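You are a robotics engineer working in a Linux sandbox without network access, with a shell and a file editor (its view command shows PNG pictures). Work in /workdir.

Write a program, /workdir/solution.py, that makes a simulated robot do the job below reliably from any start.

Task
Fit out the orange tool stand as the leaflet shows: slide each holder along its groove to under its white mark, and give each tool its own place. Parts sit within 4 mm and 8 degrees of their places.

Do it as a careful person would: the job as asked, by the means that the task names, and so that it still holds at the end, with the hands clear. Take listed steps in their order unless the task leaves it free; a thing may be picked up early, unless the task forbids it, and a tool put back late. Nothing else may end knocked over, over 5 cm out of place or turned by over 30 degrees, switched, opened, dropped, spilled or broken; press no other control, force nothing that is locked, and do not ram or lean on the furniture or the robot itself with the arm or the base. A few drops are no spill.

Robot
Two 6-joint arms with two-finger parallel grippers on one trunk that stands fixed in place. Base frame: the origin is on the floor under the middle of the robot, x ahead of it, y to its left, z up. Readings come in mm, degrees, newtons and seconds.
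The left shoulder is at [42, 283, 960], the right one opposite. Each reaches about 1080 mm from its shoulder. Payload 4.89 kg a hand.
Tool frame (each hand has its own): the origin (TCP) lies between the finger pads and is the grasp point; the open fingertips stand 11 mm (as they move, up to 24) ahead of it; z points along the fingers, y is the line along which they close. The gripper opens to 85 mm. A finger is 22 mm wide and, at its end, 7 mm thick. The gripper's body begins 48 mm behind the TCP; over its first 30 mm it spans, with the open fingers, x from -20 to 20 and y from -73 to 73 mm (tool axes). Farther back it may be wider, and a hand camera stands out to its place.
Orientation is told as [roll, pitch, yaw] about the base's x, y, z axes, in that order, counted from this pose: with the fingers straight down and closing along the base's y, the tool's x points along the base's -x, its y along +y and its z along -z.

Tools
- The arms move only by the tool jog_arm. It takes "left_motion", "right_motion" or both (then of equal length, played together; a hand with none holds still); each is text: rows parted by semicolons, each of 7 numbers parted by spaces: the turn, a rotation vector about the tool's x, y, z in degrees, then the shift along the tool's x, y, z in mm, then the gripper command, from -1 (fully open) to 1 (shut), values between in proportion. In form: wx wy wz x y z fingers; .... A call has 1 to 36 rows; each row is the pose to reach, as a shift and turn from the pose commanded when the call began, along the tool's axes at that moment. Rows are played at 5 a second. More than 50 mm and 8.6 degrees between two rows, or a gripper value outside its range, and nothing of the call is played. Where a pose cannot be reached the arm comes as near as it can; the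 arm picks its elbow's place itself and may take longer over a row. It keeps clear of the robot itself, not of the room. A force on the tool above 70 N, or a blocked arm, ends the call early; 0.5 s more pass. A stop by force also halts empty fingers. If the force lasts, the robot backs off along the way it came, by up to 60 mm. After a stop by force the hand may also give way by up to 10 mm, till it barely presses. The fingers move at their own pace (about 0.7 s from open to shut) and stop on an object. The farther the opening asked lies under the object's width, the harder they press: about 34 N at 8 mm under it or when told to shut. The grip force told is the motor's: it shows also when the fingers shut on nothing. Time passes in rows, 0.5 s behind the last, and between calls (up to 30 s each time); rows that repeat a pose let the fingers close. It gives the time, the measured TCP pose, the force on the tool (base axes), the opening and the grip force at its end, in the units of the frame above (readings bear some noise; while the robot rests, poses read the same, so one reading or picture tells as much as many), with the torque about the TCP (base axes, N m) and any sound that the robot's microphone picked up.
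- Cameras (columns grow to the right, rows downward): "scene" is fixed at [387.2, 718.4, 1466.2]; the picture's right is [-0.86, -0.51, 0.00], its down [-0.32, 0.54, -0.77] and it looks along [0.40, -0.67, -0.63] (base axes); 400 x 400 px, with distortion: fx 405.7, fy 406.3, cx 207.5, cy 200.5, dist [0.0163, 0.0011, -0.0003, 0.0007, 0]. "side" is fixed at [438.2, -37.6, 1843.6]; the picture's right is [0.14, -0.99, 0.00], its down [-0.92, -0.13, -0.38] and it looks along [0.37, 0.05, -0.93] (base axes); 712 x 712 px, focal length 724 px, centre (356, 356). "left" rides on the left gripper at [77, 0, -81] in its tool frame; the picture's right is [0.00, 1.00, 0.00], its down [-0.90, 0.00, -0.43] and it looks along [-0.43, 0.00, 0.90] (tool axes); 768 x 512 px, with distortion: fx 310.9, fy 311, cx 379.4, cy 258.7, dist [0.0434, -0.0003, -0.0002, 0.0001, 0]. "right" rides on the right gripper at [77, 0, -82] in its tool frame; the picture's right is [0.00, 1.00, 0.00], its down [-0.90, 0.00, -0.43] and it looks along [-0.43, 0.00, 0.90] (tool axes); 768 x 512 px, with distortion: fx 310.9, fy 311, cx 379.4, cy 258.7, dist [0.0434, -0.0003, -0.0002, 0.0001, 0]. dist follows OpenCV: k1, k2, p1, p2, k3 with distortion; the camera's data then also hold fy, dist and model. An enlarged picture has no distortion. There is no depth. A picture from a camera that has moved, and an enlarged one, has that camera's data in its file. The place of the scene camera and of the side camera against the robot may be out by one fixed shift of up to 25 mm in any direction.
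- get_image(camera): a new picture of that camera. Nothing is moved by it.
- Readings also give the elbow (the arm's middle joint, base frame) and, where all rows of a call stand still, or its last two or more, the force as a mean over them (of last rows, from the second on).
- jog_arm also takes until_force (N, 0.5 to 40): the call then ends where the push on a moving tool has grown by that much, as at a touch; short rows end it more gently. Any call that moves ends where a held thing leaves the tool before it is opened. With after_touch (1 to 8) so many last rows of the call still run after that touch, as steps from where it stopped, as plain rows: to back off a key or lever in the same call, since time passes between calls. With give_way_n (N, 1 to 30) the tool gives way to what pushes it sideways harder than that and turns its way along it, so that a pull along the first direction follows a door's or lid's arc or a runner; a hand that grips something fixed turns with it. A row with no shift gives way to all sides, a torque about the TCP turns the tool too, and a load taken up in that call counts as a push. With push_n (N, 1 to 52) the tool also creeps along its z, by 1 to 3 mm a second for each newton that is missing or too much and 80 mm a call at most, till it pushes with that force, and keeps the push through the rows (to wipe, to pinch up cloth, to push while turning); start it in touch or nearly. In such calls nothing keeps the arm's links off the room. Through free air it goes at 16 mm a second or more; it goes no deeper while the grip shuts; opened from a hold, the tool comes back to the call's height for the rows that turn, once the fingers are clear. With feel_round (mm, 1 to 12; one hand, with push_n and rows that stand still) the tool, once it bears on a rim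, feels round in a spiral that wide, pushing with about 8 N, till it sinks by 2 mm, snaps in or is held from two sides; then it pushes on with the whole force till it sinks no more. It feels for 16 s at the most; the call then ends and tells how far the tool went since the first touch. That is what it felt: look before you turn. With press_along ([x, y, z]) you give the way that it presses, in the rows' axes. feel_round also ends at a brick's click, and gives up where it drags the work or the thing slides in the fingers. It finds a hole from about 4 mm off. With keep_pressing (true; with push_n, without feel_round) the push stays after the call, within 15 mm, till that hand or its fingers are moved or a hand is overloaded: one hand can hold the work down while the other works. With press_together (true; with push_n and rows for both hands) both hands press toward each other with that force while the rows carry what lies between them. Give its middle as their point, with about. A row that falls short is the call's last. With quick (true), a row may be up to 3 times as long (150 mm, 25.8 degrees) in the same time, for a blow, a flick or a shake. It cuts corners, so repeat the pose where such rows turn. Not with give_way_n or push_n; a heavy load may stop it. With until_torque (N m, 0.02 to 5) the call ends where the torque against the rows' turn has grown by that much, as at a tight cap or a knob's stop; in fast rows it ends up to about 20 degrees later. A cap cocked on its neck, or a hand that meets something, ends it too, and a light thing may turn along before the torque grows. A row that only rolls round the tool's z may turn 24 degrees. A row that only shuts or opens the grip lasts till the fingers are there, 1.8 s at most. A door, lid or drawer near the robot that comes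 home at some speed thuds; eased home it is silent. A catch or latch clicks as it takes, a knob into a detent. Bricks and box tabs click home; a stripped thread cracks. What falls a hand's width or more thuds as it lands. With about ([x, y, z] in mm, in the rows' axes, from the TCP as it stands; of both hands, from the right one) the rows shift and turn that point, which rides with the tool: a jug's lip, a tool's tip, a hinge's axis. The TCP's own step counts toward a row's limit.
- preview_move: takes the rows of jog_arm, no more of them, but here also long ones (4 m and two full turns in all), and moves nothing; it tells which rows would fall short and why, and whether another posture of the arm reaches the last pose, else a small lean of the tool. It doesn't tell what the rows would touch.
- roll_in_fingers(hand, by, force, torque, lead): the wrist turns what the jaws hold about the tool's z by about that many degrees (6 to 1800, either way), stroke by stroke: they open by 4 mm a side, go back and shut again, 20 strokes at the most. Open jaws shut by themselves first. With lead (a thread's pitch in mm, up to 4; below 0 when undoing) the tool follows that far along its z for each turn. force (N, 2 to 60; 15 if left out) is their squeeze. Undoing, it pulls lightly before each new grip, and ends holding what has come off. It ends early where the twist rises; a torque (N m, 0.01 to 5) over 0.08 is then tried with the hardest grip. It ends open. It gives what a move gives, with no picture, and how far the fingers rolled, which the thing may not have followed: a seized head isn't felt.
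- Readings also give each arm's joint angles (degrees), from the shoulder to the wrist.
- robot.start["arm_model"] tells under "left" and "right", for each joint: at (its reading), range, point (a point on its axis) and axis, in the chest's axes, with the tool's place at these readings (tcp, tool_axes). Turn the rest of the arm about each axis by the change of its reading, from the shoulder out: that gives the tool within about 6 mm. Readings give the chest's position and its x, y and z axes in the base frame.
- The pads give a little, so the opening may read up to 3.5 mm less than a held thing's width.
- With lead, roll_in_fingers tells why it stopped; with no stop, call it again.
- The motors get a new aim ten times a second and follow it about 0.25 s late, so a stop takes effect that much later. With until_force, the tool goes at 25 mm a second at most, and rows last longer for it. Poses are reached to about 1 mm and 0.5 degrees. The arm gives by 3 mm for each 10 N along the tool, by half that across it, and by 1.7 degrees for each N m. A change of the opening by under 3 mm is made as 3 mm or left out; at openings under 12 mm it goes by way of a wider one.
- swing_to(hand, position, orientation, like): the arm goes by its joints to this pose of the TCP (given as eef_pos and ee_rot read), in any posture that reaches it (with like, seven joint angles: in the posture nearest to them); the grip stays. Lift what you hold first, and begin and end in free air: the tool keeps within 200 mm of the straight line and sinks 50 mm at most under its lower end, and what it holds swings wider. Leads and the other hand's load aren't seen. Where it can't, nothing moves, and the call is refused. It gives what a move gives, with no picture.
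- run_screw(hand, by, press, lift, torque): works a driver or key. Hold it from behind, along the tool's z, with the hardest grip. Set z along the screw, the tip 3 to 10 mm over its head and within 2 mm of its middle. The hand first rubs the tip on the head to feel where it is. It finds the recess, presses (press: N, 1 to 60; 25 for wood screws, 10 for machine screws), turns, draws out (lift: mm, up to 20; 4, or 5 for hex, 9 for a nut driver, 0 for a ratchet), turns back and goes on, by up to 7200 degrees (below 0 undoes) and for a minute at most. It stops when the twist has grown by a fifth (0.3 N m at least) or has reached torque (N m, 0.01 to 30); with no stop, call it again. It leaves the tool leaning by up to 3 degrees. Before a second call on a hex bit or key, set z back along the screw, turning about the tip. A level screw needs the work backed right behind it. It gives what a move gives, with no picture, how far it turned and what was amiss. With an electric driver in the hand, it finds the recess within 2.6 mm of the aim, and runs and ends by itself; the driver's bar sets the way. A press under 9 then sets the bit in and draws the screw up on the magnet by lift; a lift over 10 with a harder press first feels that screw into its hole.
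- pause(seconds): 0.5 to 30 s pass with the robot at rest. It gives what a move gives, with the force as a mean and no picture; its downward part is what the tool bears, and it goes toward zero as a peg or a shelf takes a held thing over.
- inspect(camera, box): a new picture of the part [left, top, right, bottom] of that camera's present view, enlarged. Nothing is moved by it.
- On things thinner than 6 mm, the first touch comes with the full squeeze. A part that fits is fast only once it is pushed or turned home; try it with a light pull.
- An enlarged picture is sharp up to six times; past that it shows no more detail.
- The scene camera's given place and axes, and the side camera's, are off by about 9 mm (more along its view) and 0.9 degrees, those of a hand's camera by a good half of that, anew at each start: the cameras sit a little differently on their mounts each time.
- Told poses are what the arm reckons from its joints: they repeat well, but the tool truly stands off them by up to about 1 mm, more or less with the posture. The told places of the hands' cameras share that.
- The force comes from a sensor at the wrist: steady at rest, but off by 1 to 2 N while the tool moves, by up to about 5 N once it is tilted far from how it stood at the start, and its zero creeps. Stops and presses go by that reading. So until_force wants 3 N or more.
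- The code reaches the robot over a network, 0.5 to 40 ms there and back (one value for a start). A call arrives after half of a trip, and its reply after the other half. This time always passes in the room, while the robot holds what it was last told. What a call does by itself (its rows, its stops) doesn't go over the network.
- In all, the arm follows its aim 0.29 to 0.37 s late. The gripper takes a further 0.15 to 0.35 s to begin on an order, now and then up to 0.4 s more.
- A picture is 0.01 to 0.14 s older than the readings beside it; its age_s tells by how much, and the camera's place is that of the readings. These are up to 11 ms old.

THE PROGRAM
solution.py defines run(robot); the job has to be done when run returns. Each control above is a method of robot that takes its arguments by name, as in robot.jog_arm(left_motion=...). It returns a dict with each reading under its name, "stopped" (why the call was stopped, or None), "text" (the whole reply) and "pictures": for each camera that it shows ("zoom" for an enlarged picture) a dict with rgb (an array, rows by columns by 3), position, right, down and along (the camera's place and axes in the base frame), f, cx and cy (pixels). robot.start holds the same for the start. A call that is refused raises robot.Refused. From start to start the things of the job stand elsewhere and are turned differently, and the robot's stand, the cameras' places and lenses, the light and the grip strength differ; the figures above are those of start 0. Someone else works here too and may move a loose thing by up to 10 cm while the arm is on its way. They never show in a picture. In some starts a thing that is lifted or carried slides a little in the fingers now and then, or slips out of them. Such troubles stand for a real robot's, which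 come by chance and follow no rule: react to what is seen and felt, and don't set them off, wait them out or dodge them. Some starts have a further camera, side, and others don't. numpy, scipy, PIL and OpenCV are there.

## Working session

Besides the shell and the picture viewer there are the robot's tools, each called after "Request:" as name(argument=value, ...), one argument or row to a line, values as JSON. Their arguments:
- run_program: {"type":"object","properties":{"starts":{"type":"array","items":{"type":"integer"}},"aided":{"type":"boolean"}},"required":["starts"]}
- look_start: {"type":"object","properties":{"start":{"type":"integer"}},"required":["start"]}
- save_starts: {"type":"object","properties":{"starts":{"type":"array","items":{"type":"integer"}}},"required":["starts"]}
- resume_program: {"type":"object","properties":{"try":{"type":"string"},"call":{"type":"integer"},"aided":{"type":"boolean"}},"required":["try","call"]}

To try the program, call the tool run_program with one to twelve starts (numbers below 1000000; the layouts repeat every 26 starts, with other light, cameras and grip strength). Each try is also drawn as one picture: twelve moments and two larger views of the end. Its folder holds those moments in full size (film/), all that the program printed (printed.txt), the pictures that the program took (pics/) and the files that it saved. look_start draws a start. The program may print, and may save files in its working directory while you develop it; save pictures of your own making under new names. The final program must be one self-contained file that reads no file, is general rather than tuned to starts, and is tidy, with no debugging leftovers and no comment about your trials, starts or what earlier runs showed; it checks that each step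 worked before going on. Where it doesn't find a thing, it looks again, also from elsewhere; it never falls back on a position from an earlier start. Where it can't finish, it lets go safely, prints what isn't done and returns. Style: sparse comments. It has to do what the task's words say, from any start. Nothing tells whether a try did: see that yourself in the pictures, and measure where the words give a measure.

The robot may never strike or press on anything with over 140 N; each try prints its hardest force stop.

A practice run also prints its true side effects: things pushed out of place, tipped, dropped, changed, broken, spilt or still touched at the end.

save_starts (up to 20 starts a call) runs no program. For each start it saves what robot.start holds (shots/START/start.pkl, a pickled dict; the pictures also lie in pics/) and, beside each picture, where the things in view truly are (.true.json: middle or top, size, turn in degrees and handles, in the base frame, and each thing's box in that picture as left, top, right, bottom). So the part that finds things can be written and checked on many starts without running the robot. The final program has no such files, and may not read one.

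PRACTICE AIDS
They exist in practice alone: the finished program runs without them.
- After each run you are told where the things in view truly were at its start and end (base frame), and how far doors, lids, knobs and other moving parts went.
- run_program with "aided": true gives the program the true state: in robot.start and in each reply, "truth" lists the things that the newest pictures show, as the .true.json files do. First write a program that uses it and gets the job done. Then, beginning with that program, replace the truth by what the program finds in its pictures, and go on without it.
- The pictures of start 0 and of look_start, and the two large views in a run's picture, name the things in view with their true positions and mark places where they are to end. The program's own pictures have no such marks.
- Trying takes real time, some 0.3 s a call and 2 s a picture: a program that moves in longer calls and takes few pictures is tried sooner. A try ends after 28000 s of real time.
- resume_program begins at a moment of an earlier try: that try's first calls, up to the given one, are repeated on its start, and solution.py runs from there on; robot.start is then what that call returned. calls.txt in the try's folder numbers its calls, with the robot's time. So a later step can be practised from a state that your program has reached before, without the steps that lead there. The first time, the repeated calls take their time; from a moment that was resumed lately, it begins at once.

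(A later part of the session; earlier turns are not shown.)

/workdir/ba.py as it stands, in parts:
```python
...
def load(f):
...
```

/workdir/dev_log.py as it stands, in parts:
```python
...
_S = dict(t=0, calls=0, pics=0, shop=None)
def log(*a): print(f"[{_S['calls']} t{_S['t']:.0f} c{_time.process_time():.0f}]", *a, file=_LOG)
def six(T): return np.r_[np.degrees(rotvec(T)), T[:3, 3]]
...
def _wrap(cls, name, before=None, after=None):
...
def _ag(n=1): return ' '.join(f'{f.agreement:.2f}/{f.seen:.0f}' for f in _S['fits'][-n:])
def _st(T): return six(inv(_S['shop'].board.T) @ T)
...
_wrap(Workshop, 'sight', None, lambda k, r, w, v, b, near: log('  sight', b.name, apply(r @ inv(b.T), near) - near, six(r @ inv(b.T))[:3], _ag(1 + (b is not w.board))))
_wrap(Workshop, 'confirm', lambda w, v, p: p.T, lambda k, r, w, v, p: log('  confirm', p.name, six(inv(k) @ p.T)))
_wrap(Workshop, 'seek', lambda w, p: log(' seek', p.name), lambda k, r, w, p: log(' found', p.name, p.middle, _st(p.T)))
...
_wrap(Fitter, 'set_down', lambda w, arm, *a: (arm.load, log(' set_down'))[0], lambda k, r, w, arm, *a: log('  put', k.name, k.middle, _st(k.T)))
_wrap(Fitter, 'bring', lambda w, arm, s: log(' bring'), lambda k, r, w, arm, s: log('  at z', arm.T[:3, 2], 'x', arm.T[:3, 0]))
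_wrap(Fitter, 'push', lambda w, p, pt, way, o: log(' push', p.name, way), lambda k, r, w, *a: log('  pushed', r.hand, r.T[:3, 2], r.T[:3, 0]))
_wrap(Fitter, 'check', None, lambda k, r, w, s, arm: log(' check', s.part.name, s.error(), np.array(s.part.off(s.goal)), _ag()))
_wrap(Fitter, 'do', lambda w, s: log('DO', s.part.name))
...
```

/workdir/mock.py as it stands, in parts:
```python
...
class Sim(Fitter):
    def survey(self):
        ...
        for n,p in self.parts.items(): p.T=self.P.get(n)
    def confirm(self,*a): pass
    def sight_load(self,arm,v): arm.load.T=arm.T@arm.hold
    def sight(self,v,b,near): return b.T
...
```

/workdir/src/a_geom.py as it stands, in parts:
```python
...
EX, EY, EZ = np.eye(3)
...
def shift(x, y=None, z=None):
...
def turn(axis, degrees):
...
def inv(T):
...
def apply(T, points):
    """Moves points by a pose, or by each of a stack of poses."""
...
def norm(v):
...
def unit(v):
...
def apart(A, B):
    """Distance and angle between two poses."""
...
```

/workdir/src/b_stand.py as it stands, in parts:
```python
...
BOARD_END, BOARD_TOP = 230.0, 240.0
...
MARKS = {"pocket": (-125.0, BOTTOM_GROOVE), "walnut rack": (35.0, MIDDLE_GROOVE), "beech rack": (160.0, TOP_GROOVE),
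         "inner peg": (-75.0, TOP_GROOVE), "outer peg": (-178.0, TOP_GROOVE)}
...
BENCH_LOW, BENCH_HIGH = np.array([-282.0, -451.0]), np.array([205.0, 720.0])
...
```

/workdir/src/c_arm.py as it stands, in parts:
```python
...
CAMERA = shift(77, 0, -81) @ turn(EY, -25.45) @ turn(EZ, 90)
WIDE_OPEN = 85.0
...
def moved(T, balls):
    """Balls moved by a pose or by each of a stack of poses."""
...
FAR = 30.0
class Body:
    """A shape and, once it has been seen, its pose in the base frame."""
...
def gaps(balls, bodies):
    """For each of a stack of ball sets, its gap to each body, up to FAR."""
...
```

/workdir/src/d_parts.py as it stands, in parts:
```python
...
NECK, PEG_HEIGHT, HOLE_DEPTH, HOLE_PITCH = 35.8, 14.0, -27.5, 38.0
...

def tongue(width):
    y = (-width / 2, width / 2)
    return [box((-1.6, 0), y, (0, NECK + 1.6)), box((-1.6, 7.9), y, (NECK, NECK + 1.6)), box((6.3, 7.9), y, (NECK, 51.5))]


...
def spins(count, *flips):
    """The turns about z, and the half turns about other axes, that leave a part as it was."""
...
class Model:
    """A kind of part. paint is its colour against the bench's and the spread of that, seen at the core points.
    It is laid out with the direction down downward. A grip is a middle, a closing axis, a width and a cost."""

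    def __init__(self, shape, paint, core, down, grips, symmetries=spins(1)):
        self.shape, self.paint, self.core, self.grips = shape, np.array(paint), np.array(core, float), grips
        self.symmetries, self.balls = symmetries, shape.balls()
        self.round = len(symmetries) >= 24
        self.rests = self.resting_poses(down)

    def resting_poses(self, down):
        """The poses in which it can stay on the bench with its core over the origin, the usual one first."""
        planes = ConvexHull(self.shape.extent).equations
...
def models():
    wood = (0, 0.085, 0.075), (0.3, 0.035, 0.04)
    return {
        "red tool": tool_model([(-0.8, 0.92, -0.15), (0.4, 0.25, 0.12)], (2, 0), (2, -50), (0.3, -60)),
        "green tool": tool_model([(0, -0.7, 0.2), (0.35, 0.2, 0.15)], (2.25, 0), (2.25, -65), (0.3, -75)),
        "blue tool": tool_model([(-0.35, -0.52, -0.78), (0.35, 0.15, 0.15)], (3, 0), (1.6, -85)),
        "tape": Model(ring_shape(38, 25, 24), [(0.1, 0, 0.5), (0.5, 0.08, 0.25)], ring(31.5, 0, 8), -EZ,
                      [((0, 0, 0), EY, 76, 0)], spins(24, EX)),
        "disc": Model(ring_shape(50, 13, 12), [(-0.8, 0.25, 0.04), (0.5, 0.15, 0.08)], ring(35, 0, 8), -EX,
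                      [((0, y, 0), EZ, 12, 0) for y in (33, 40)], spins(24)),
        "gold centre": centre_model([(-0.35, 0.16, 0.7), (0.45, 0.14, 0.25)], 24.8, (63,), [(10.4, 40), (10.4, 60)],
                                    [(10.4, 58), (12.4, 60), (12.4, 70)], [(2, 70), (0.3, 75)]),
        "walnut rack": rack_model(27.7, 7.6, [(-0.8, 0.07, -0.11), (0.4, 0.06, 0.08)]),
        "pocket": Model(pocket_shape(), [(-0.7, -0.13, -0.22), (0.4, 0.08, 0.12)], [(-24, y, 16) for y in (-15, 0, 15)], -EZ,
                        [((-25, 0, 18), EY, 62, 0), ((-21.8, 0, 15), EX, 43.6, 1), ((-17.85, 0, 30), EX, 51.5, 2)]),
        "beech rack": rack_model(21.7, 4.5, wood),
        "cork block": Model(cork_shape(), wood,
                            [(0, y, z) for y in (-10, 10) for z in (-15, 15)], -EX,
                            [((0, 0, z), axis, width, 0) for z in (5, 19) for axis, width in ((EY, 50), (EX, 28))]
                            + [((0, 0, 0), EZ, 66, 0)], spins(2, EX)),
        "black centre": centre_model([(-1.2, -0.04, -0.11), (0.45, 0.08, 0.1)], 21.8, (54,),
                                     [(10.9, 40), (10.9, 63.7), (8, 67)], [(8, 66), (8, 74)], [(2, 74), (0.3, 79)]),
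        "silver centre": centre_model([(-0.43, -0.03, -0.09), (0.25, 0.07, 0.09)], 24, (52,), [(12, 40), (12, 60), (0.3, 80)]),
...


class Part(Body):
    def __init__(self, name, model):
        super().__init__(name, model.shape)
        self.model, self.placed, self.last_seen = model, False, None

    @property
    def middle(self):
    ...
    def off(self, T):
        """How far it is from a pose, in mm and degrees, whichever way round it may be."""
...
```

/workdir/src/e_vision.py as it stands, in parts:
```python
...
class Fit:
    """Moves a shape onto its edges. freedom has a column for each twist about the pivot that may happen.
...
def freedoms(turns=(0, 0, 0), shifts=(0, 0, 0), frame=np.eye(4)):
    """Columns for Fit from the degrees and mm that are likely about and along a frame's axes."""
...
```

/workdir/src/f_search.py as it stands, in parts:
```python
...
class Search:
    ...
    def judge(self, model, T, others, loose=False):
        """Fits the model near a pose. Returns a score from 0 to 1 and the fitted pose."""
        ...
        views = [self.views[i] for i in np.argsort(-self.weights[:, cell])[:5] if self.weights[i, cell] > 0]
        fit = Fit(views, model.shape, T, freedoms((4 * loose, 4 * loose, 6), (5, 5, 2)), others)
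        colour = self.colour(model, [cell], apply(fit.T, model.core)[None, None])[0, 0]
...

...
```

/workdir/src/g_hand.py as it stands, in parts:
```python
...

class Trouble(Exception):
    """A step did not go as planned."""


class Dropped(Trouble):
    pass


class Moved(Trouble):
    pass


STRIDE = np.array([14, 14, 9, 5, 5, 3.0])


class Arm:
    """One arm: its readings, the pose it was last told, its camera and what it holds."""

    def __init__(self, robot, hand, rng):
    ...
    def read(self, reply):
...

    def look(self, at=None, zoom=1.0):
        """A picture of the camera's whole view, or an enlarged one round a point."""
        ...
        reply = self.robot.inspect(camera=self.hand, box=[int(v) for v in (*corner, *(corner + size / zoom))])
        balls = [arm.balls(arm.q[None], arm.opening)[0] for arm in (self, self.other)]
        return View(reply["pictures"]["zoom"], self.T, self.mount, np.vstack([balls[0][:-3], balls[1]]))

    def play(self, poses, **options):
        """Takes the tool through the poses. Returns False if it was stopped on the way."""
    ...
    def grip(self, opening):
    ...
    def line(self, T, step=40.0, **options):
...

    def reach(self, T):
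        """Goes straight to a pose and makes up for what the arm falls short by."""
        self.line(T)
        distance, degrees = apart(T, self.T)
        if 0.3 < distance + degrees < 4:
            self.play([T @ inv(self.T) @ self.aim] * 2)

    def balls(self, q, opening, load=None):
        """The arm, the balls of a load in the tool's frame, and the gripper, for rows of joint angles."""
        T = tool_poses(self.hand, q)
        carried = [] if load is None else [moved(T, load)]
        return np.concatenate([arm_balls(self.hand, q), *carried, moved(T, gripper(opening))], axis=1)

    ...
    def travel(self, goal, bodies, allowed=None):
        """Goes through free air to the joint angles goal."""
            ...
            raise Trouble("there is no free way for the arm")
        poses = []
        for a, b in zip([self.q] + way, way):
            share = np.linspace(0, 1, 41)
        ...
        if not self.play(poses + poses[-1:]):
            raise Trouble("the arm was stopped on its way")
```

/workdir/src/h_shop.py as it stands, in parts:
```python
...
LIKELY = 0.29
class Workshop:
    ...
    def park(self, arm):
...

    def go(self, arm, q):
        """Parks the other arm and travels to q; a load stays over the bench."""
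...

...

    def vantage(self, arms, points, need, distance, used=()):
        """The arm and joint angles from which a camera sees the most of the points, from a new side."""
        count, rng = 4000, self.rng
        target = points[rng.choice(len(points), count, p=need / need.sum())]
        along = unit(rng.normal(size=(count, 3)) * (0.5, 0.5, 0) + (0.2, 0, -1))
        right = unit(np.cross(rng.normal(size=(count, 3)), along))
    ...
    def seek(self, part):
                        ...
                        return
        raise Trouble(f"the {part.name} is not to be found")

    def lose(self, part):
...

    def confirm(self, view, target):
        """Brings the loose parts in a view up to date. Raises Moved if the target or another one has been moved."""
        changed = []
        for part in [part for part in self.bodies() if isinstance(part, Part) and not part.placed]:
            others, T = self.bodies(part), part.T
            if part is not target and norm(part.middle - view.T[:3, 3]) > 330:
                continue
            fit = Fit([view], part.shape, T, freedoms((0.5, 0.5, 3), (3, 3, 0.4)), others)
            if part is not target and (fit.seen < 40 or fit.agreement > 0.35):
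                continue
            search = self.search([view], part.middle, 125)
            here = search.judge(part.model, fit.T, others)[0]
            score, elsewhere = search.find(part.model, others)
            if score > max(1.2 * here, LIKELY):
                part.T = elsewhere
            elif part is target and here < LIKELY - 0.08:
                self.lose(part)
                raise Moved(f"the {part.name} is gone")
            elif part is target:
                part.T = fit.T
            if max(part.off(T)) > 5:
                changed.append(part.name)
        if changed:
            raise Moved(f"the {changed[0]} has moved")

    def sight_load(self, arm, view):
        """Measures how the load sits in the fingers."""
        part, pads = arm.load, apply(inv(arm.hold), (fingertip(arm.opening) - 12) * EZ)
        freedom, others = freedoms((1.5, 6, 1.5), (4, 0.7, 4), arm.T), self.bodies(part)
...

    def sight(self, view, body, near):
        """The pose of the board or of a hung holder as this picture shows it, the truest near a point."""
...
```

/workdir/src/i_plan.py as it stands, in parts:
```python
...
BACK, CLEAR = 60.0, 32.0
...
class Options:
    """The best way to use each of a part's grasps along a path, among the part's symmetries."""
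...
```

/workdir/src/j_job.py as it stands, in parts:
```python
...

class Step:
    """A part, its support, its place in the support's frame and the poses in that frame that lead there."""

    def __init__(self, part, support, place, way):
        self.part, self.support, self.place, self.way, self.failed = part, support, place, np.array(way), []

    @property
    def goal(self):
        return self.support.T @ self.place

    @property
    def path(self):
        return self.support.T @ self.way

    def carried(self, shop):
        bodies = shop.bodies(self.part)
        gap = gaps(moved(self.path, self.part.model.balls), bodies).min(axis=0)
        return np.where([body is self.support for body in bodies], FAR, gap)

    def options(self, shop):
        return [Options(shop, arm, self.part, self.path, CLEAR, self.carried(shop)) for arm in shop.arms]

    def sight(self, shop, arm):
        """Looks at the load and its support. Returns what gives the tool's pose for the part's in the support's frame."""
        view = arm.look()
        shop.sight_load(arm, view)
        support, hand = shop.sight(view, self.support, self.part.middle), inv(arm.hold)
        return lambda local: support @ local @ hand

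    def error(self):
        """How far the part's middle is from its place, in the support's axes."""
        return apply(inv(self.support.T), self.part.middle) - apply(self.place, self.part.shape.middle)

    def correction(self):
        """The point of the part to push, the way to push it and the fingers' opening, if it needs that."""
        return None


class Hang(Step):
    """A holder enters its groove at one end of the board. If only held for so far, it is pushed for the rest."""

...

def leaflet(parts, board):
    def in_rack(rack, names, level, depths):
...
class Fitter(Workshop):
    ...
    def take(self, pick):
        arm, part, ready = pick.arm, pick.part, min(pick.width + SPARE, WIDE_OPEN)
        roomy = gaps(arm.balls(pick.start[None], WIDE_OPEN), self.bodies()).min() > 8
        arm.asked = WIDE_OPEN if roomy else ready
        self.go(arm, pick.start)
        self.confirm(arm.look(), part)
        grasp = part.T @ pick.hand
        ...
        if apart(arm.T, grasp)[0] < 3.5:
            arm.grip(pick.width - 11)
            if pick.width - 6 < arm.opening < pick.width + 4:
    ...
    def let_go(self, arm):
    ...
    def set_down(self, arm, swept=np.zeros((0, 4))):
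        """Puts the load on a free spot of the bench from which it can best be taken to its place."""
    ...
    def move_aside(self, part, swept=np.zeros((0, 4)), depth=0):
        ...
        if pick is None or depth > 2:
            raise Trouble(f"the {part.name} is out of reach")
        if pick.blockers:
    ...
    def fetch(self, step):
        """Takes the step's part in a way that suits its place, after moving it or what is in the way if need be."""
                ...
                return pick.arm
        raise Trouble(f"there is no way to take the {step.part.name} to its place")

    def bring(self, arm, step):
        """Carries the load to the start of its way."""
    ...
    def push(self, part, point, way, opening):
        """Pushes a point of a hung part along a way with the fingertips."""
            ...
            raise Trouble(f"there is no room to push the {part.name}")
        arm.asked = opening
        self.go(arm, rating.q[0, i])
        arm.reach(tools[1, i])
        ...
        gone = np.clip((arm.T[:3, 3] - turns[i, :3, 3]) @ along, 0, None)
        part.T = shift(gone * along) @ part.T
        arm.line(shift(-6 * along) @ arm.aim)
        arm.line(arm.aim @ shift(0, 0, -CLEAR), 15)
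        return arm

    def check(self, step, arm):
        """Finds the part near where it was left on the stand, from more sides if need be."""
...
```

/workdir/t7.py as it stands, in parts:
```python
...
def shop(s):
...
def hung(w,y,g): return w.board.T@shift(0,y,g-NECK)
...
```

View /tmp/m.png

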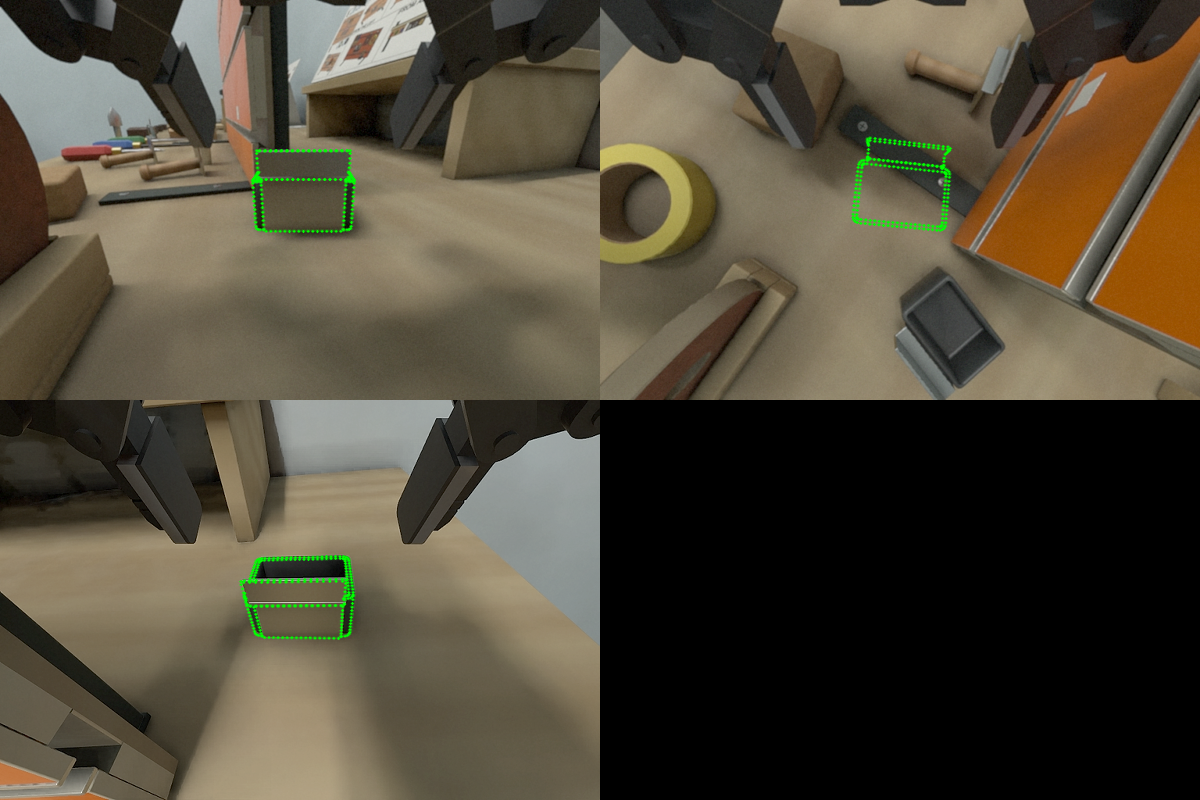

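```bash
cd /workdir; cat > ed.py <<'E'
def sub(f,a,b):
    f='/workdir/src/'+f; s=open(f).read(); assert s.count(a)==1,(f,s.count(a),a[:80]); open(f,'w').write(s.replace(a,b))
def between(f,a,b,new):
    f='/workdir/src/'+f; s=open(f).read(); assert s.count(a)==1,(f,s.count(a),a); i=s.index(a); j=s.index(b,i+1) if b else len(s); open(f,'w').write(s[:i]+new+s[j:])
E
python3 - <<'E'
from ed import *
G,H,J,D,F='g_hand.py','h_shop.py','j_job.py','d_parts.py','f_search.py'
between(G,'class Trouble(Exception):','STRIDE =','''class Trouble(Exception):
    """A step did not go as planned. weight is what that takes from the patience with the step."""
    weight = 1


class Dropped(Trouble):
    pass


class Moved(Trouble):
    weight = 0.4


class Stuck(Trouble):
    weight = 3


''')
between(G,'    def look(self','        balls = [arm.balls','''    def look(self):
        """An undistorted picture of the camera's whole view."""
        rows, columns = self.robot.start["pictures"][self.hand]["rgb"].shape[:2]
        reply = self.robot.inspect(camera=self.hand, box=[0, 0, columns, rows])
''')
between(G,'    def reach(self, T):','    def balls(','''    def reach(self, T):
        """Goes straight to a pose and makes up for what the arm falls short by."""
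        if self.line(T) and sum(apart(T, self.T)) > 0.3:
            self.aim = self.T
            self.play([T, T])

    def feel(self, direction):
        """Presses lightly along a direction, feels round for an opening and goes into it."""
        self.play([self.aim], push_n=3, feel_round=4, press_along=(direction @ self.aim[:3, :3]).tolist())
        self.aim = self.T

''')
sub(G,'''        poses = []
        for a, b in zip([self.q] + way, way):''','''        poses, self.aim = [], self.T
        for a, b in zip([self.q] + way, way):''')
sub(G,'''            raise Trouble("the arm was stopped on its way")''','''            raise Trouble("the arm was stopped on its way")
        self.aim = self.T''')

between(H,'    def go(self, arm, q):','    def vantage(','''    def roomy(self, arm, q, opening):
        return gaps(arm.balls(q[None], opening), self.bodies()).min() > 7

    def go(self, arm, q, opening=None):
        """Parks the other arm and travels to q; a load stays over the bench. Empty fingers take on the opening."""
        def over_bench(places):
            return np.all(apply(inv(self.board.T), places)[:, :2] > BENCH_LOW + 20, axis=1)

        self.park(arm.other)
        if opening is not None and (opening < arm.asked or self.roomy(arm, arm.q, opening)):
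            arm.asked = opening
        arm.travel(q, self.bodies(arm.load), over_bench if arm.load else None)
        if opening is not None and arm.asked != opening:
            arm.grip(opening)

''')
sub(H,'distance, used=()):\n        """The arm and joint angles from which a camera sees the most of the points, from a new side."""',
 'distance, used=(), along=(0.2, 0, -1), spread=(0.5, 0.5, 0)):\n        """The arm and joint angles from which a camera sees the most of the points, from a new side."""')
sub(H,'along = unit(rng.normal(size=(count, 3)) * (0.5, 0.5, 0) + (0.2, 0, -1))','along = unit(rng.normal(along, spread, (count, 3)))')
sub(H,'''        arm.asked = WIDE_OPEN
        self.go(arm, q)
        view = arm.look()''','''        self.go(arm, q, WIDE_OPEN)
        view = arm.look()''')
sub(H,'''        raise Trouble(f"the {part.name} is not to be found")''','''        part.last_seen = None
        raise Stuck(f"the {part.name} is not to be found")''')
between(H,'    def confirm(','    def sight_load(','''    def confirm(self, view, target):
        """Brings the loose parts in a view up to date. Raises Moved if the target or another one has been moved."""
        changed = []
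        for part in [part for part in self.bodies() if isinstance(part, Part) and not part.placed]:
            others, T, tilt = self.bodies(part), part.T, 0.5 if part.upright else 3
            if part is not target and norm(part.middle - view.T[:3, 3]) > 330:
                continue
            freedom = freedoms((tilt, tilt, 3), (3, 3, 0.4))
            fit = Fit([view], part.shape, T, freedom, others)
            if part is not target and (fit.seen < 40 or fit.agreement > 0.35):
                continue
            search = self.search([view], part.middle, 125)
            here = search.judge(part.model, fit.T, others)[0]
            score, elsewhere = search.find(part.model, others)
            rival = Fit([view], part.shape, elsewhere, freedom, others) if score > max(1.2 * here, LIKELY) else fit
            if rival.agreement > fit.agreement + 0.05:
                part.T = rival.T
            elif part is target and here < LIKELY - 0.08 and fit.agreement < 0.4:
                self.lose(part)
                raise Moved(f"the {part.name} is gone")
            elif part is target:
                part.T = fit.T
            if max(part.off(T)) > 6:
                changed.append(part.name)
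        if changed:
            raise Moved(f"the {changed[0]} has moved")

''')
between(H,'    def sight(self, view, body, near):',None,'''    def sight_board(self, view, near):
        """The board's pose as this picture shows it, the truest near a point."""
        fit = Fit([view], self.board.shape, self.board.T, freedoms((0.1, 0.1, 0.15), (1, 1, 1)), self.bodies(self.board),
                  (1.5, 0.7, 0.4), apply(inv(self.board.T), near))
        return fit.T if fit.agreement > 0.4 else self.board.T

    def sight_holder(self, view, holder, near):
        """The pose of a hung holder as this picture shows it, or None. What is on the holder moves with it."""
        board, others = self.sight_board(view, near), self.bodies(holder, *holder.contents)
        y = (inv(self.board.T) @ holder.T)[1, 3]

        def fit(offset):
            contents = [Body(part.name, part.shape, shift(offset * board[:3, 1]) @ part.T) for part in holder.contents]
            return Fit([view], holder.shape, board @ hung(holder.name, y + offset),
                       freedoms((0.15, 0.4, 0.2), (0.3, 3, 0.3), board), others + contents, (2.5, 1, 0.5))

        best = fit(0)
        if best.agreement < 0.65 and best.seen > 30:
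            best = max([best, *map(fit, range(-48, 49, 8))], key=lambda trial: trial.agreement + 0.05 * (trial is best))
        if best.agreement < 0.45 or best.seen < 30:
            return None
        holder.move(self.board.T @ hung(holder.name, (inv(board) @ best.T)[1, 3]))
        return best.T
''')
sub(F,'fit = Fit(views, model.shape, T, freedoms((4 * loose, 4 * loose, 6), (5, 5, 2)), others)','tilt = 4 if loose or model.propped else 0\n        fit = Fit(views, model.shape, T, freedoms((tilt, tilt, 6), (5, 5, 2)), others)')
sub(D,'''    It is laid out with the direction down downward. A grip is a middle, a closing axis, a width and a cost."""

    def __init__(self, shape, paint, core, down, grips, symmetries=spins(1)):''','''    It is laid out with the direction down downward, if propped in a stand then so far over the bench.
    A grip is a middle, a closing axis, a width and a cost."""

    def __init__(self, shape, paint, core, down, grips, symmetries=spins(1), propped=0):''')
sub(D,'''        self.round = len(symmetries) >= 24
        self.rests = self.resting_poses(down)
''','''        self.round, self.propped = len(symmetries) >= 24, propped
        self.rests = self.resting_poses(down)
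        self.rests[0][2, 3] += propped
''')
sub(D,'for y in (33, 40)], spins(24)),','for y in (33, 40)], spins(24), 5.5),')
sub(D,'''        self.model, self.placed, self.last_seen = model, False, None
''','''        self.model, self.placed, self.last_seen, self.tenants = model, False, None, []

    @property
    def contents(self):
        return [part for part in self.tenants if part.placed]

    @property
    def upright(self):
        """Whether it rests firmly in its usual way."""
        return not self.model.propped and np.max(self.T[2, :3] @ self.model.symmetries[:, :3, :3] @ self.model.rests[0][2, :3]) > 0.99

    def move(self, T):
        for part in self.contents:
            part.T = T @ inv(self.T) @ part.T
        self.T = T
''')
sub(D,'''def tongue(width):''','''def hung(name, y):
    """A holder's pose in the stand's frame when it hangs in its groove."""
    return shift(0, y, MARKS[name][1] - NECK - 0.65) @ turn(EY, -1.45)


def tongue(width):''')

between(J,'class Step:','def leaflet(','''class Step:
    """A part, its support, its place in the support's frame and the poses in that frame that lead there."""

    def __init__(self, part, support, place, way):
        self.part, self.support, self.place, self.way = part, support, place, np.array(way)
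        self.failed, self.trouble = [], None

    @property
    def goal(self):
        return self.support.T @ self.place

    @property
    def path(self):
        return self.support.T @ self.way

    def carried(self, shop):
        bodies = shop.bodies(self.part)
        gap = gaps(moved(self.path, self.part.model.balls), bodies).min(axis=0)
        return np.where([body is self.support for body in bodies], FAR, gap)

    def options(self, shop):
        return [Options(shop, arm, self.part, self.path, CLEAR, self.carried(shop)) for arm in shop.arms]

    def sight(self, shop, arm):
        """Looks at the load and its support. Returns what gives the tool's pose for the part's in the support's frame."""
        view = arm.look()
        shop.sight_load(arm, view)
        support, hand = self.sight_support(shop, view), inv(arm.hold)
        return lambda local: support @ local @ hand

    def error(self):
        """How far the part's middle is from its place, in the support's axes."""
        return apply(inv(self.support.T), self.part.middle) - apply(self.place, self.part.shape.middle)

    def correction(self):
        """The point of the part to push, the way to push it and the fingers' opening, if it needs that."""
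        return None


class Hang(Step):
    """A holder enters its groove at one end of the board, tipped back a little, which gives it the most play.
    If it can only be held for so far, it is pushed for the rest."""

    def __init__(self, part, board, side, tongue_width, flank, held_for=np.inf):
        mark, self.groove = MARKS[part.name]
        self.side, self.flank, self.mouth = side, np.array(flank, float), side * (BOARD_END + tongue_width / 2)
        self.depth = min(held_for, abs(self.mouth - mark))
        way = [shift(-35, 0, 20) @ self.entered(-10), self.entered(-10)]
        way += [self.entered(d) for d in np.linspace(0, self.depth, int(self.depth / 40) + 2)]
        super().__init__(part, board, hung(part.name, mark), way)

    def entered(self, depth):
        return shift(-0.9, self.mouth - self.side * depth, self.groove + 1.3) @ turn(EY, 3) @ shift(0, 0, -NECK)

    def sight_support(self, shop, view):
        return shop.sight_board(view, self.part.middle)

    def deliver(self, shop, arm):
        along = -self.side * self.support.T[:3, 1]
        arm.line(self.sight(shop, arm)(self.entered(-10)), 8, until_force=6)
        for x, z in (0, 0), (0, 0), (0, 3), (0, -3), (-2, 0):
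            tool = self.sight(shop, arm)
            arm.reach(tool(shift(x, 0, z) @ self.entered(-4)))
            arm.feel(along)
            if self.progress(arm, tool) > 12 and self.runs_true(shop, arm):
                tool = self.sight(shop, arm)
                for _ in range(4):
                    if abs(self.depth - self.progress(arm, tool)) > 1:
                        arm.line(shift((self.depth - self.progress(arm, tool)) * along) @ arm.aim, 5, until_force=12)
                if self.progress(arm, tool) > 30:
                    return
            arm.line(shift((-10 - self.progress(arm, tool)) * along) @ arm.aim, 5)
        arm.line(shift(-35, 0, 20) @ arm.aim)
        raise Trouble(f"the {self.part.name} does not enter its groove")

    def progress(self, arm, tool):
        return -self.side * (arm.T[:3, 3] - tool(self.entered(0))[:3, 3]) @ self.support.T[:3, 1]

    def runs_true(self, shop, arm):
        """Whether the held holder lies level and in line with its groove."""
        self.sight(shop, arm)
        local = inv(self.support.T) @ self.part.T
        x, _, z = apply(local, (0, 0, NECK))
        return abs(x + 1) < 4.5 and abs(z - self.groove - 1) < 6 and abs(local[2, 1]) < 0.15

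    def find(self, shop, view):
        return shop.sight_holder(view, self.part, self.part.middle) is not None

    def correction(self):
        miss = self.error()[1]
        if abs(miss) > 1.8:
            return self.flank * (1, np.sign(miss), 1), -miss * self.support.T[:3, 1], 0


class Stow(Step):
    """A part goes on a holder."""

    def __init__(self, part, holder, place, way):
        super().__init__(part, holder, place, way)
        holder.tenants.append(part)

    def sight_support(self, shop, view):
        T = shop.sight_holder(view, self.support, self.part.middle)
        return shop.sight_board(view, self.part.middle) @ inv(shop.board.T) @ self.support.T if T is None else T

    def find(self, shop, view):
        support = self.sight_support(shop, view)
        starts = [inv(self.support.T) @ self.part.T, self.place]
        fits = [Fit([view], self.part.shape, support @ start, self.freedom, shop.bodies(self.part)) for start in starts]
        fit = max(fits, key=lambda fit: fit.agreement)
        if fit.agreement > 0.4 and fit.seen > 25:
            self.part.T = self.support.T @ inv(support) @ fit.T
            return True


class Lower(Stow):
    """A part goes straight down into its holder, by so far, until it is felt to stand."""

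    freedom = freedoms((1, 1, 1.5), (0.7, 0.7, 0.4))

    def __init__(self, part, holder, place, depth):
        self.depth = depth
        super().__init__(part, holder, place, [shift(0, 0, z) @ place for z in np.linspace(depth + 14, 0, 4)])

    def deliver(self, shop, arm):
        for x, y in (0, 0), (0, 0), (2, 0), (-2, 0), (0, 2), (0, -2):
            tool = self.sight(shop, arm)
            arm.reach(tool(shift(x, y, self.depth + 6) @ self.place))
            if arm.line(tool(shift(x, y, self.depth - 8) @ self.place), 1.5, until_force=3):
                arm.line(tool(shift(0, 0, 4) @ self.place), 5, until_force=5)
                free = arm.line(tool(shift(0, 0, -6) @ self.place), 1, until_force=3)
                if not free and (arm.T[:3, 3] - tool(self.place)[:3, 3])[2] < 4:
                    return
            arm.line(tool(self.way[0]), 15)
        raise Trouble(f"the {self.part.name} does not go in")


class Loop(Stow):
    """A ring goes over a peg. If it has to be let go early, it is pushed for the rest."""

    freedom = freedoms((1, 2.5, 2.5), (2.5, 0.7, 0.7))

    def __init__(self, part, peg, bore, middle, let_go):
        def at(x, drop=0):
            return shift(x, 0, PEG_HEIGHT - drop) @ turn(EY, -90)

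        way = [at(-95), at(-67), at(let_go), at(let_go, bore - 6)]
        super().__init__(part, peg, at(middle, bore - 7), way)

    def deliver(self, shop, arm):
        tool = self.sight(shop, arm)
        arm.reach(tool(self.way[0]))
        for local in self.way[1:-1]:
            if not arm.line(tool(local), 4, until_force=4):
                arm.line(tool(self.way[0]))
                raise Trouble(f"the {self.part.name} catches on its peg")
        arm.line(tool(self.way[-1]), 2, until_force=3)

    def correction(self):
        miss = self.error()[0]
        if miss < -2:
            front = -self.support.T[:3, 0] * self.part.shape.high[2] + 10 * EZ
            return front @ self.part.T[:3, :3], -miss * self.support.T[:3, 0], 40


''')
between(J,'        roomy = gaps(','            arm.grip(pick.width - 11)','''        self.go(arm, pick.start, WIDE_OPEN if self.roomy(arm, pick.start, WIDE_OPEN) else ready)
        self.confirm(arm.look(), part)
        grasp = part.T @ pick.hand
        arm.asked = ready
        arm.line(grasp @ shift(0, 0, -BACK))
        arm.reach(grasp @ shift(0, 0, -0.7 * BACK))
        arm.line(grasp, 5, until_force=6)
        if apart(arm.T, grasp)[0] < 3.5:
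''')
sub(J,'raise Trouble(f"the {part.name} is out of reach")','raise Stuck(f"the {part.name} is out of reach")')
sub(J,'raise Trouble(f"there is no way to take the','raise Stuck(f"there is no way to take the')
sub(J,'''        arm.asked = opening
        self.go(arm, rating.q[0, i])''','''        self.go(arm, rating.q[0, i], opening)''')
sub(J,'part.T = shift(gone * along) @ part.T','part.move(shift(gone * along) @ part.T)')
between(J,'    def check(self, step, arm):',None,'''    def faces(self, arm, step):
        """Whether the camera has a near view of the part, and one from the front unless it is far off its place."""
        camera = arm.T @ CAMERA
        x, y, z = apply(inv(camera), step.part.middle)
        sideways = abs(unit(step.part.middle - camera[:3, 3]) @ self.board.T[:3, 1])
        return z < 280 and abs(x) < 0.6 * z and -0.55 * z < y < 0.3 * z and (sideways < 0.55 or abs(step.error()[1]) > 10)

    def check(self, step):
        """Finds the part near where it was left on the stand, from more sides if need be."""
        part, views = step.part, []
        arm = next((arm for arm in self.arms if self.faces(arm, step)), None)
        for _ in range(3):
            if views or arm is None:
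                _, arm, q = self.vantage(self.arms, part.middle[None], np.ones(1), 190, views, (1, 0, -0.9), (0, 0.2, 0.3))
                if arm is None:
                    break
                self.go(arm, q, WIDE_OPEN)
            if arm.asked < WIDE_OPEN and self.roomy(arm, arm.q, WIDE_OPEN):
                arm.grip(WIDE_OPEN)
            views.append(arm.look())
            if step.find(self, views[-1]):
                return
        self.lose(part)
        raise Trouble(f"the {part.name} is not on the stand")

    def settle(self, step):
        """Checks a part on the stand and pushes it to its place if it is short of it."""
        self.check(step)
        for _ in range(4):
            if step.correction() is not None:
                self.push(step.part, *step.correction())
                self.check(step)
        distance, degrees = step.part.off(step.goal)
        if distance > 4 or degrees > 8:
            raise Trouble(f"the {step.part.name} is {distance:.0f} mm and {degrees:.0f} degrees off its place")

    def do(self, step):
        part = step.part
        if not part.placed:
            arm = self.fetch(step)
            self.bring(arm, step)
            try:
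                step.deliver(self, arm)
            except Dropped:
                part.T, arm.load = arm.T @ arm.hold, None
            if arm.load:
                self.let_go(arm)
            part.placed = True
        self.settle(step)

    def recover(self, trouble):
        """Frees the hands after a trouble."""
        for arm in self.arms:
            for _ in range(2):
                try:
                    if arm.load and not isinstance(trouble, Dropped):
                        self.set_down(arm)
                except Trouble as further:
                    trouble = further
            if arm.load:
                part = arm.load
                if not isinstance(trouble, Dropped):
                    arm.line(shift(0, 0, -400) @ arm.aim, 5, until_force=4)
                    self.let_go(arm)
                part.T, arm.load = arm.T @ arm.hold, None
                self.lose(part)

    def work(self, step):
        """Tries a step until it is done or patience is used up."""
        patience = 6
        while patience > 0 and (step.support is self.board or step.support.placed):
            try:
                self.do(step)
                step.trouble = None
                return
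            except Trouble as trouble:
                step.trouble, patience = trouble, patience - trouble.weight
                self.recover(trouble)
        step.trouble = step.trouble or f"the {step.support.name} is not up"

    def fit_out(self):
        """Does the steps in their order, then goes over them once more to see that all still holds."""
        self.survey()
        for step in self.steps + self.steps:
            self.work(step)
        for arm in self.arms:
            self.park(arm)
        for step in self.steps:
            if step.trouble:
                print(f"Not done: the {step.part.name}, because {step.trouble}.")


def run(robot):
    try:
        Fitter(robot).fit_out()
    except Trouble as trouble:
        print(f"The stand is not fitted out, because {trouble}.")
''')
sub(J,'''        arm.line(arm.aim @ shift(0, 0, -CLEAR), 15)
        return arm
''','''        arm.line(arm.aim @ shift(0, 0, -CLEAR), 15)
''')
s=open('dev_log.py').read()
import re
s=re.sub(r"_wrap\(Workshop, 'sight', .*\n","""_wrap(Workshop, 'sight_board', None, lambda k, r, w, v, near: log('  board', apply(r @ inv(w.board.T), near) - near, _ag()))
_wrap(Workshop, 'sight_holder', lambda *a: _S['fits'].clear(), lambda k, r, w, v, b, near: log('  holder', b.name, None if r is None else round((inv(w.board.T) @ b.T)[1, 3] - MARKS[b.name][0], 1), len(_S['fits']) - 1, f"{_S['fits'][1].agreement:.2f} best {max(f.agreement for f in _S['fits'][1:]):.2f}/{_S['fits'][1].seen:.0f}"))
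_wrap(Arm, 'feel', lambda arm, d: (arm.T, _S['t']), lambda k, r, arm, d: log('  feel', arm.T[:3, 3] - k[0][:3, 3], f"{_S['t'] - k[1]:.0f} s", arm.force))
_wrap(Hang, 'runs_true', None, lambda k, r, s, w, arm: log('  true', r, apply(inv(s.support.T) @ s.part.T, (0, 0, NECK)) - (0, s.mouth, s.groove), _st(s.part.T)[:3]))
_wrap(Fitter, 'let_go', lambda w, arm: log('  let_go', arm.load.name, np.array(arm.load.off(w.step_of[arm.load].goal)) if False else ''))
""",s)
s=re.sub(r"_wrap\(Fitter, 'push', .*\n","_wrap(Fitter, 'push', lambda w, p, pt, way, o: (p.T, log(' push', p.name, way))[0], lambda k, r, w, p, *a: log('  pushed', p.T[:3, 3] - k[:3, 3]))\n",s)
s=s.replace("lambda k, r, w, s, arm: log(' check'","lambda k, r, w, s: log(' check'")
s=re.sub(r"_wrap\(Hang, 'progress'.*\n","",s)
s=re.sub(r"_wrap\(Fitter, 'let_go'.*\n","_wrap(Fitter, 'let_go', lambda w, arm: log('  let_go', arm.load.name, _st(arm.T @ arm.hold)[3:]))\n",s)
s=s.replace("lambda k, r, w, v, p: log('  confirm', p.name, six(inv(k) @ p.T))","lambda k, r, w, v, p: log('  confirm', p.name, six(inv(k) @ p.T), f'{Fit([v], p.shape, p.T, freedoms(), w.bodies(p), (0.5,)).agreement:.2f}')")
s=s.replace("arm.T[:3, 2], 'x', arm.T[:3, 0]))","arm.T[:3, 2], 'x', arm.T[:3, 0]))")
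open('dev_log.py','w').write(s)
E
cat mock.py | head -70; cat t11.py
```

```text
exec(open('/workdir/lib.py').read())
class Mock:
    def __init__(self):
        self.start=pickle.load(open('/workdir/shots/0/start.pkl','rb')); self.r={k:v for k,v in self.start.items() if k!='pictures'}; self.width={h:0 for h in HANDS}; self.rows=0; self.calls=0; self.bad=[]
        self.T={h:pose(Rotation.from_euler('xyz',self.r[h+'_ee_rot'],degrees=True).as_matrix(),self.r[h+'_eef_pos'])@FINGERS_DOWN for h in HANDS}
    def jog_arm(self,**k):
        h='left' if 'left_motion' in k else 'right'; rows=np.array([list(map(float,r.split())) for r in k[h+'_motion'].split(';')]); self.rows+=len(rows)+2.5; self.calls+=1
        P=self.T[h]@twists(rows[:,:6]); prev=self.T[h]
        for T in P:
            d,a=apart(prev,T); prev=T
            if d>50 or a>8.6: raise RuntimeError(f'row too long {d} {a}')
        q=joints(h,P)
        if np.isnan(q).any(): self.bad.append('unreachable')
        T=self.T[h]=P[-1]; r=self.r
        r[h+'_eef_pos']=T[:3,3]; r[h+'_ee_rot']=Rotation.from_matrix((T@inv(FINGERS_DOWN))[:3,:3]).as_euler('xyz',degrees=True)
        if not np.isnan(q[-1,0]): r[h+'_joint angles']=np.insert(q[-1],2,0)
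        o=42.5*(1-rows[-1,6]); r[h+'_opening']=max(o,self.width[h]-1.5); r['stopped']=None
        return r
def layout(s):
    P={}; pegs=['inner peg','outer peg']
    for n,T in true_poses(s):
        if n=='peg':
            if any(apart(P[k],T)[0]<5 for k in P if 'peg' in k): continue
            n=pegs.pop(0)
        P[n]=T
    return true_stand(s),P
class Sim(Fitter):
    def survey(self):
        for b in self.fixed.values(): b.T=self.B
        for n,p in self.parts.items(): p.T=self.P.get(n)
    def confirm(self,*a): pass
    def sight_load(self,arm,v): arm.load.T=arm.T@arm.hold
    def sight(self,v,b,near): return b.T
    def check(self,*a): pass
    def seek(self,p): raise Trouble(f'no {p.name}')
    def take(self,p):
        self.robot.width[p.arm.hand]=p.width; self.out.append(f'{p.part.name.split()[0]}:{p.arm.hand[0]}{p.cost:.0f}'); super().take(p)
    def let_go(self,arm): self.robot.width[arm.hand]=0; super().let_go(arm)
    def set_down(self,arm,*a):
        p=arm.load; super().set_down(arm,*a); self.out.append(f'>{apply(inv(self.B),p.middle)[:2].astype(int)}')
    def push(self,*a):
        arm=super().push(*a); self.out.append('push'+arm.hand[0]); return arm
Arm.look=lambda *a,**k: None
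def simulate(B,P,tag):
    global print
    r=Mock(); w=Sim(r); w.robot=r; w.B,w.P,w.out=B,P,[]; t=time.time(); _p=print
    print=lambda *a: w.out.append('!!'+str(a[0]))
    try: w.fit_out()
    except Trouble as e: w.out.append('CRASH '+str(e))
    finally:
        print=_p; print(tag,f'{time.time()-t:.0f}s sim{r.rows/5:.0f} calls{r.calls}',' '.join(w.out),set(r.bad) or '', 'LEFT',[n for n,p in w.parts.items() if not p.placed],flush=True)
    return w
if __name__=='__main__':
    for s in map(int,sys.argv[1:]): simulate(*layout(s),s)
exec(open('/workdir/mock.py').read().split("if __name__")[0])
_w=Arm.way
def way(self,goal,bodies,allowed=None):
    t=time.time(); r=_w(self,goal,bodies,allowed)
    if r is None:
        ends=np.array([self.q,goal]); sys.stdout.write(f'NOWAY {self.hand} {ends} {self.clearance(ends,bodies)} {tool_poses(self.hand,ends)[:,:3,3]} {tool_poses(self.hand,ends)[:,:3,2]} {time.time()-t}\n')
    return r
Arm.way=way
for s in map(int,sys.argv[1:]): simulate(*layout(s),s)
```

```bash
cd /workdir && ls && wc -l src/*.py && cat mock.py t11.py
```

```text
ba.py
build.py
dev.py
dev_ins.py
dev_log.py
dev_short.py
dev_survey.py
ed.py
lg.sh
lib.py
meas.py
mock.py
mont.py
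pics
runs
shots
solution.py
src
src_bak_013
start0
t1.py
t10.py
t11.py
t12.py
t13.py
t14.py
t2.py
t3.py
t4.py
t5.py
t6.py
t7.py
t8.py
t9.py
tr.py
v.py
  223 src/a_geom.py
   45 src/b_stand.py
  139 src/c_arm.py
  209 src/d_parts.py
  201 src/e_vision.py
  115 src/f_search.py
  180 src/g_hand.py
  225 src/h_shop.py
  136 src/i_plan.py
  446 src/j_job.py
 1919 total
exec(open('/workdir/lib.py').read())
class Mock:
    def __init__(self):
        self.start=pickle.load(open('/workdir/shots/0/start.pkl','rb')); self.r={k:v for k,v in self.start.items() if k!='pictures'}; self.width={h:0 for h in HANDS}; self.rows=0; self.calls=0; self.bad=[]
        self.T={h:pose(Rotation.from_euler('xyz',self.r[h+'_ee_rot'],degrees=True).as_matrix(),self.r[h+'_eef_pos'])@FINGERS_DOWN for h in HANDS}
    def jog_arm(self,**k):
        h='left' if 'left_motion' in k else 'right'; rows=np.array([list(map(float,r.split())) for r in k[h+'_motion'].split(';')]); self.rows+=len(rows)+2.5; self.calls+=1
        P=self.T[h]@twists(rows[:,:6]); prev=self.T[h]
        for T in P:
            d,a=apart(prev,T); prev=T
            if d>50 or a>8.6: raise RuntimeError(f'row too long {d} {a}')
        q=joints(h,P)
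        if np.isnan(q).any(): self.bad.append('unreachable')
        T=self.T[h]=P[-1]; r=self.r
        r[h+'_eef_pos']=T[:3,3]; r[h+'_ee_rot']=Rotation.from_matrix((T@inv(FINGERS_DOWN))[:3,:3]).as_euler('xyz',degrees=True)
        if not np.isnan(q[-1,0]): r[h+'_joint angles']=np.insert(q[-1],2,0)
        o=42.5*(1-rows[-1,6]); r[h+'_opening']=max(o,self.width[h]-1.5); r['stopped']=None
        return r
def layout(s):
    P={}; pegs=['inner peg','outer peg']
    for n,T in true_poses(s):
        if n=='peg':
            if any(apart(P[k],T)[0]<5 for k in P if 'peg' in k): continue
            n=pegs.pop(0)
        P[n]=T
    return true_stand(s),P
class Sim(Fitter):
    def survey(self):
        for b in self.fixed.values(): b.T=self.B
        for n,p in self.parts.items(): p.T=self.P.get(n)
    def confirm(self,*a): pass
    def sight_load(self,arm,v): arm.load.T=arm.T@arm.hold
    def sight(self,v,b,near): return b.T
    def check(self,*a): pass
    def seek(self,p): raise Trouble(f'no {p.name}')
    def take(self,p):
        self.robot.width[p.arm.hand]=p.width; self.out.append(f'{p.part.name.split()[0]}:{p.arm.hand[0]}{p.cost:.0f}'); super().take(p)
    def let_go(self,arm): self.robot.width[arm.hand]=0; super().let_go(arm)
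    def set_down(self,arm,*a):
        p=arm.load; super().set_down(arm,*a); self.out.append(f'>{apply(inv(self.B),p.middle)[:2].astype(int)}')
    def push(self,*a):
        arm=super().push(*a); self.out.append('push'+arm.hand[0]); return arm
Arm.look=lambda *a,**k: None
def simulate(B,P,tag):
    global print
    r=Mock(); w=Sim(r); w.robot=r; w.B,w.P,w.out=B,P,[]; t=time.time(); _p=print
    print=lambda *a: w.out.append('!!'+str(a[0]))
    try: w.fit_out()
    except Trouble as e: w.out.append('CRASH '+str(e))
    finally:
        print=_p; print(tag,f'{time.time()-t:.0f}s sim{r.rows/5:.0f} calls{r.calls}',' '.join(w.out),set(r.bad) or '', 'LEFT',[n for n,p in w.parts.items() if not p.placed],flush=True)
    return w
if __name__=='__main__':
    for s in map(int,sys.argv[1:]): simulate(*layout(s),s)
exec(open('/workdir/mock.py').read().split("if __name__")[0])
_w=Arm.way
def way(self,goal,bodies,allowed=None):
    t=time.time(); r=_w(self,goal,bodies,allowed)
    if r is None:
        ends=np.array([self.q,goal]); sys.stdout.write(f'NOWAY {self.hand} {ends} {self.clearance(ends,bodies)} {tool_poses(self.hand,ends)[:,:3,3]} {tool_poses(self.hand,ends)[:,:3,2]} {time.time()-t}\n')
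    return r
Arm.way=way
for s in map(int,sys.argv[1:]): simulate(*layout(s),s)
```

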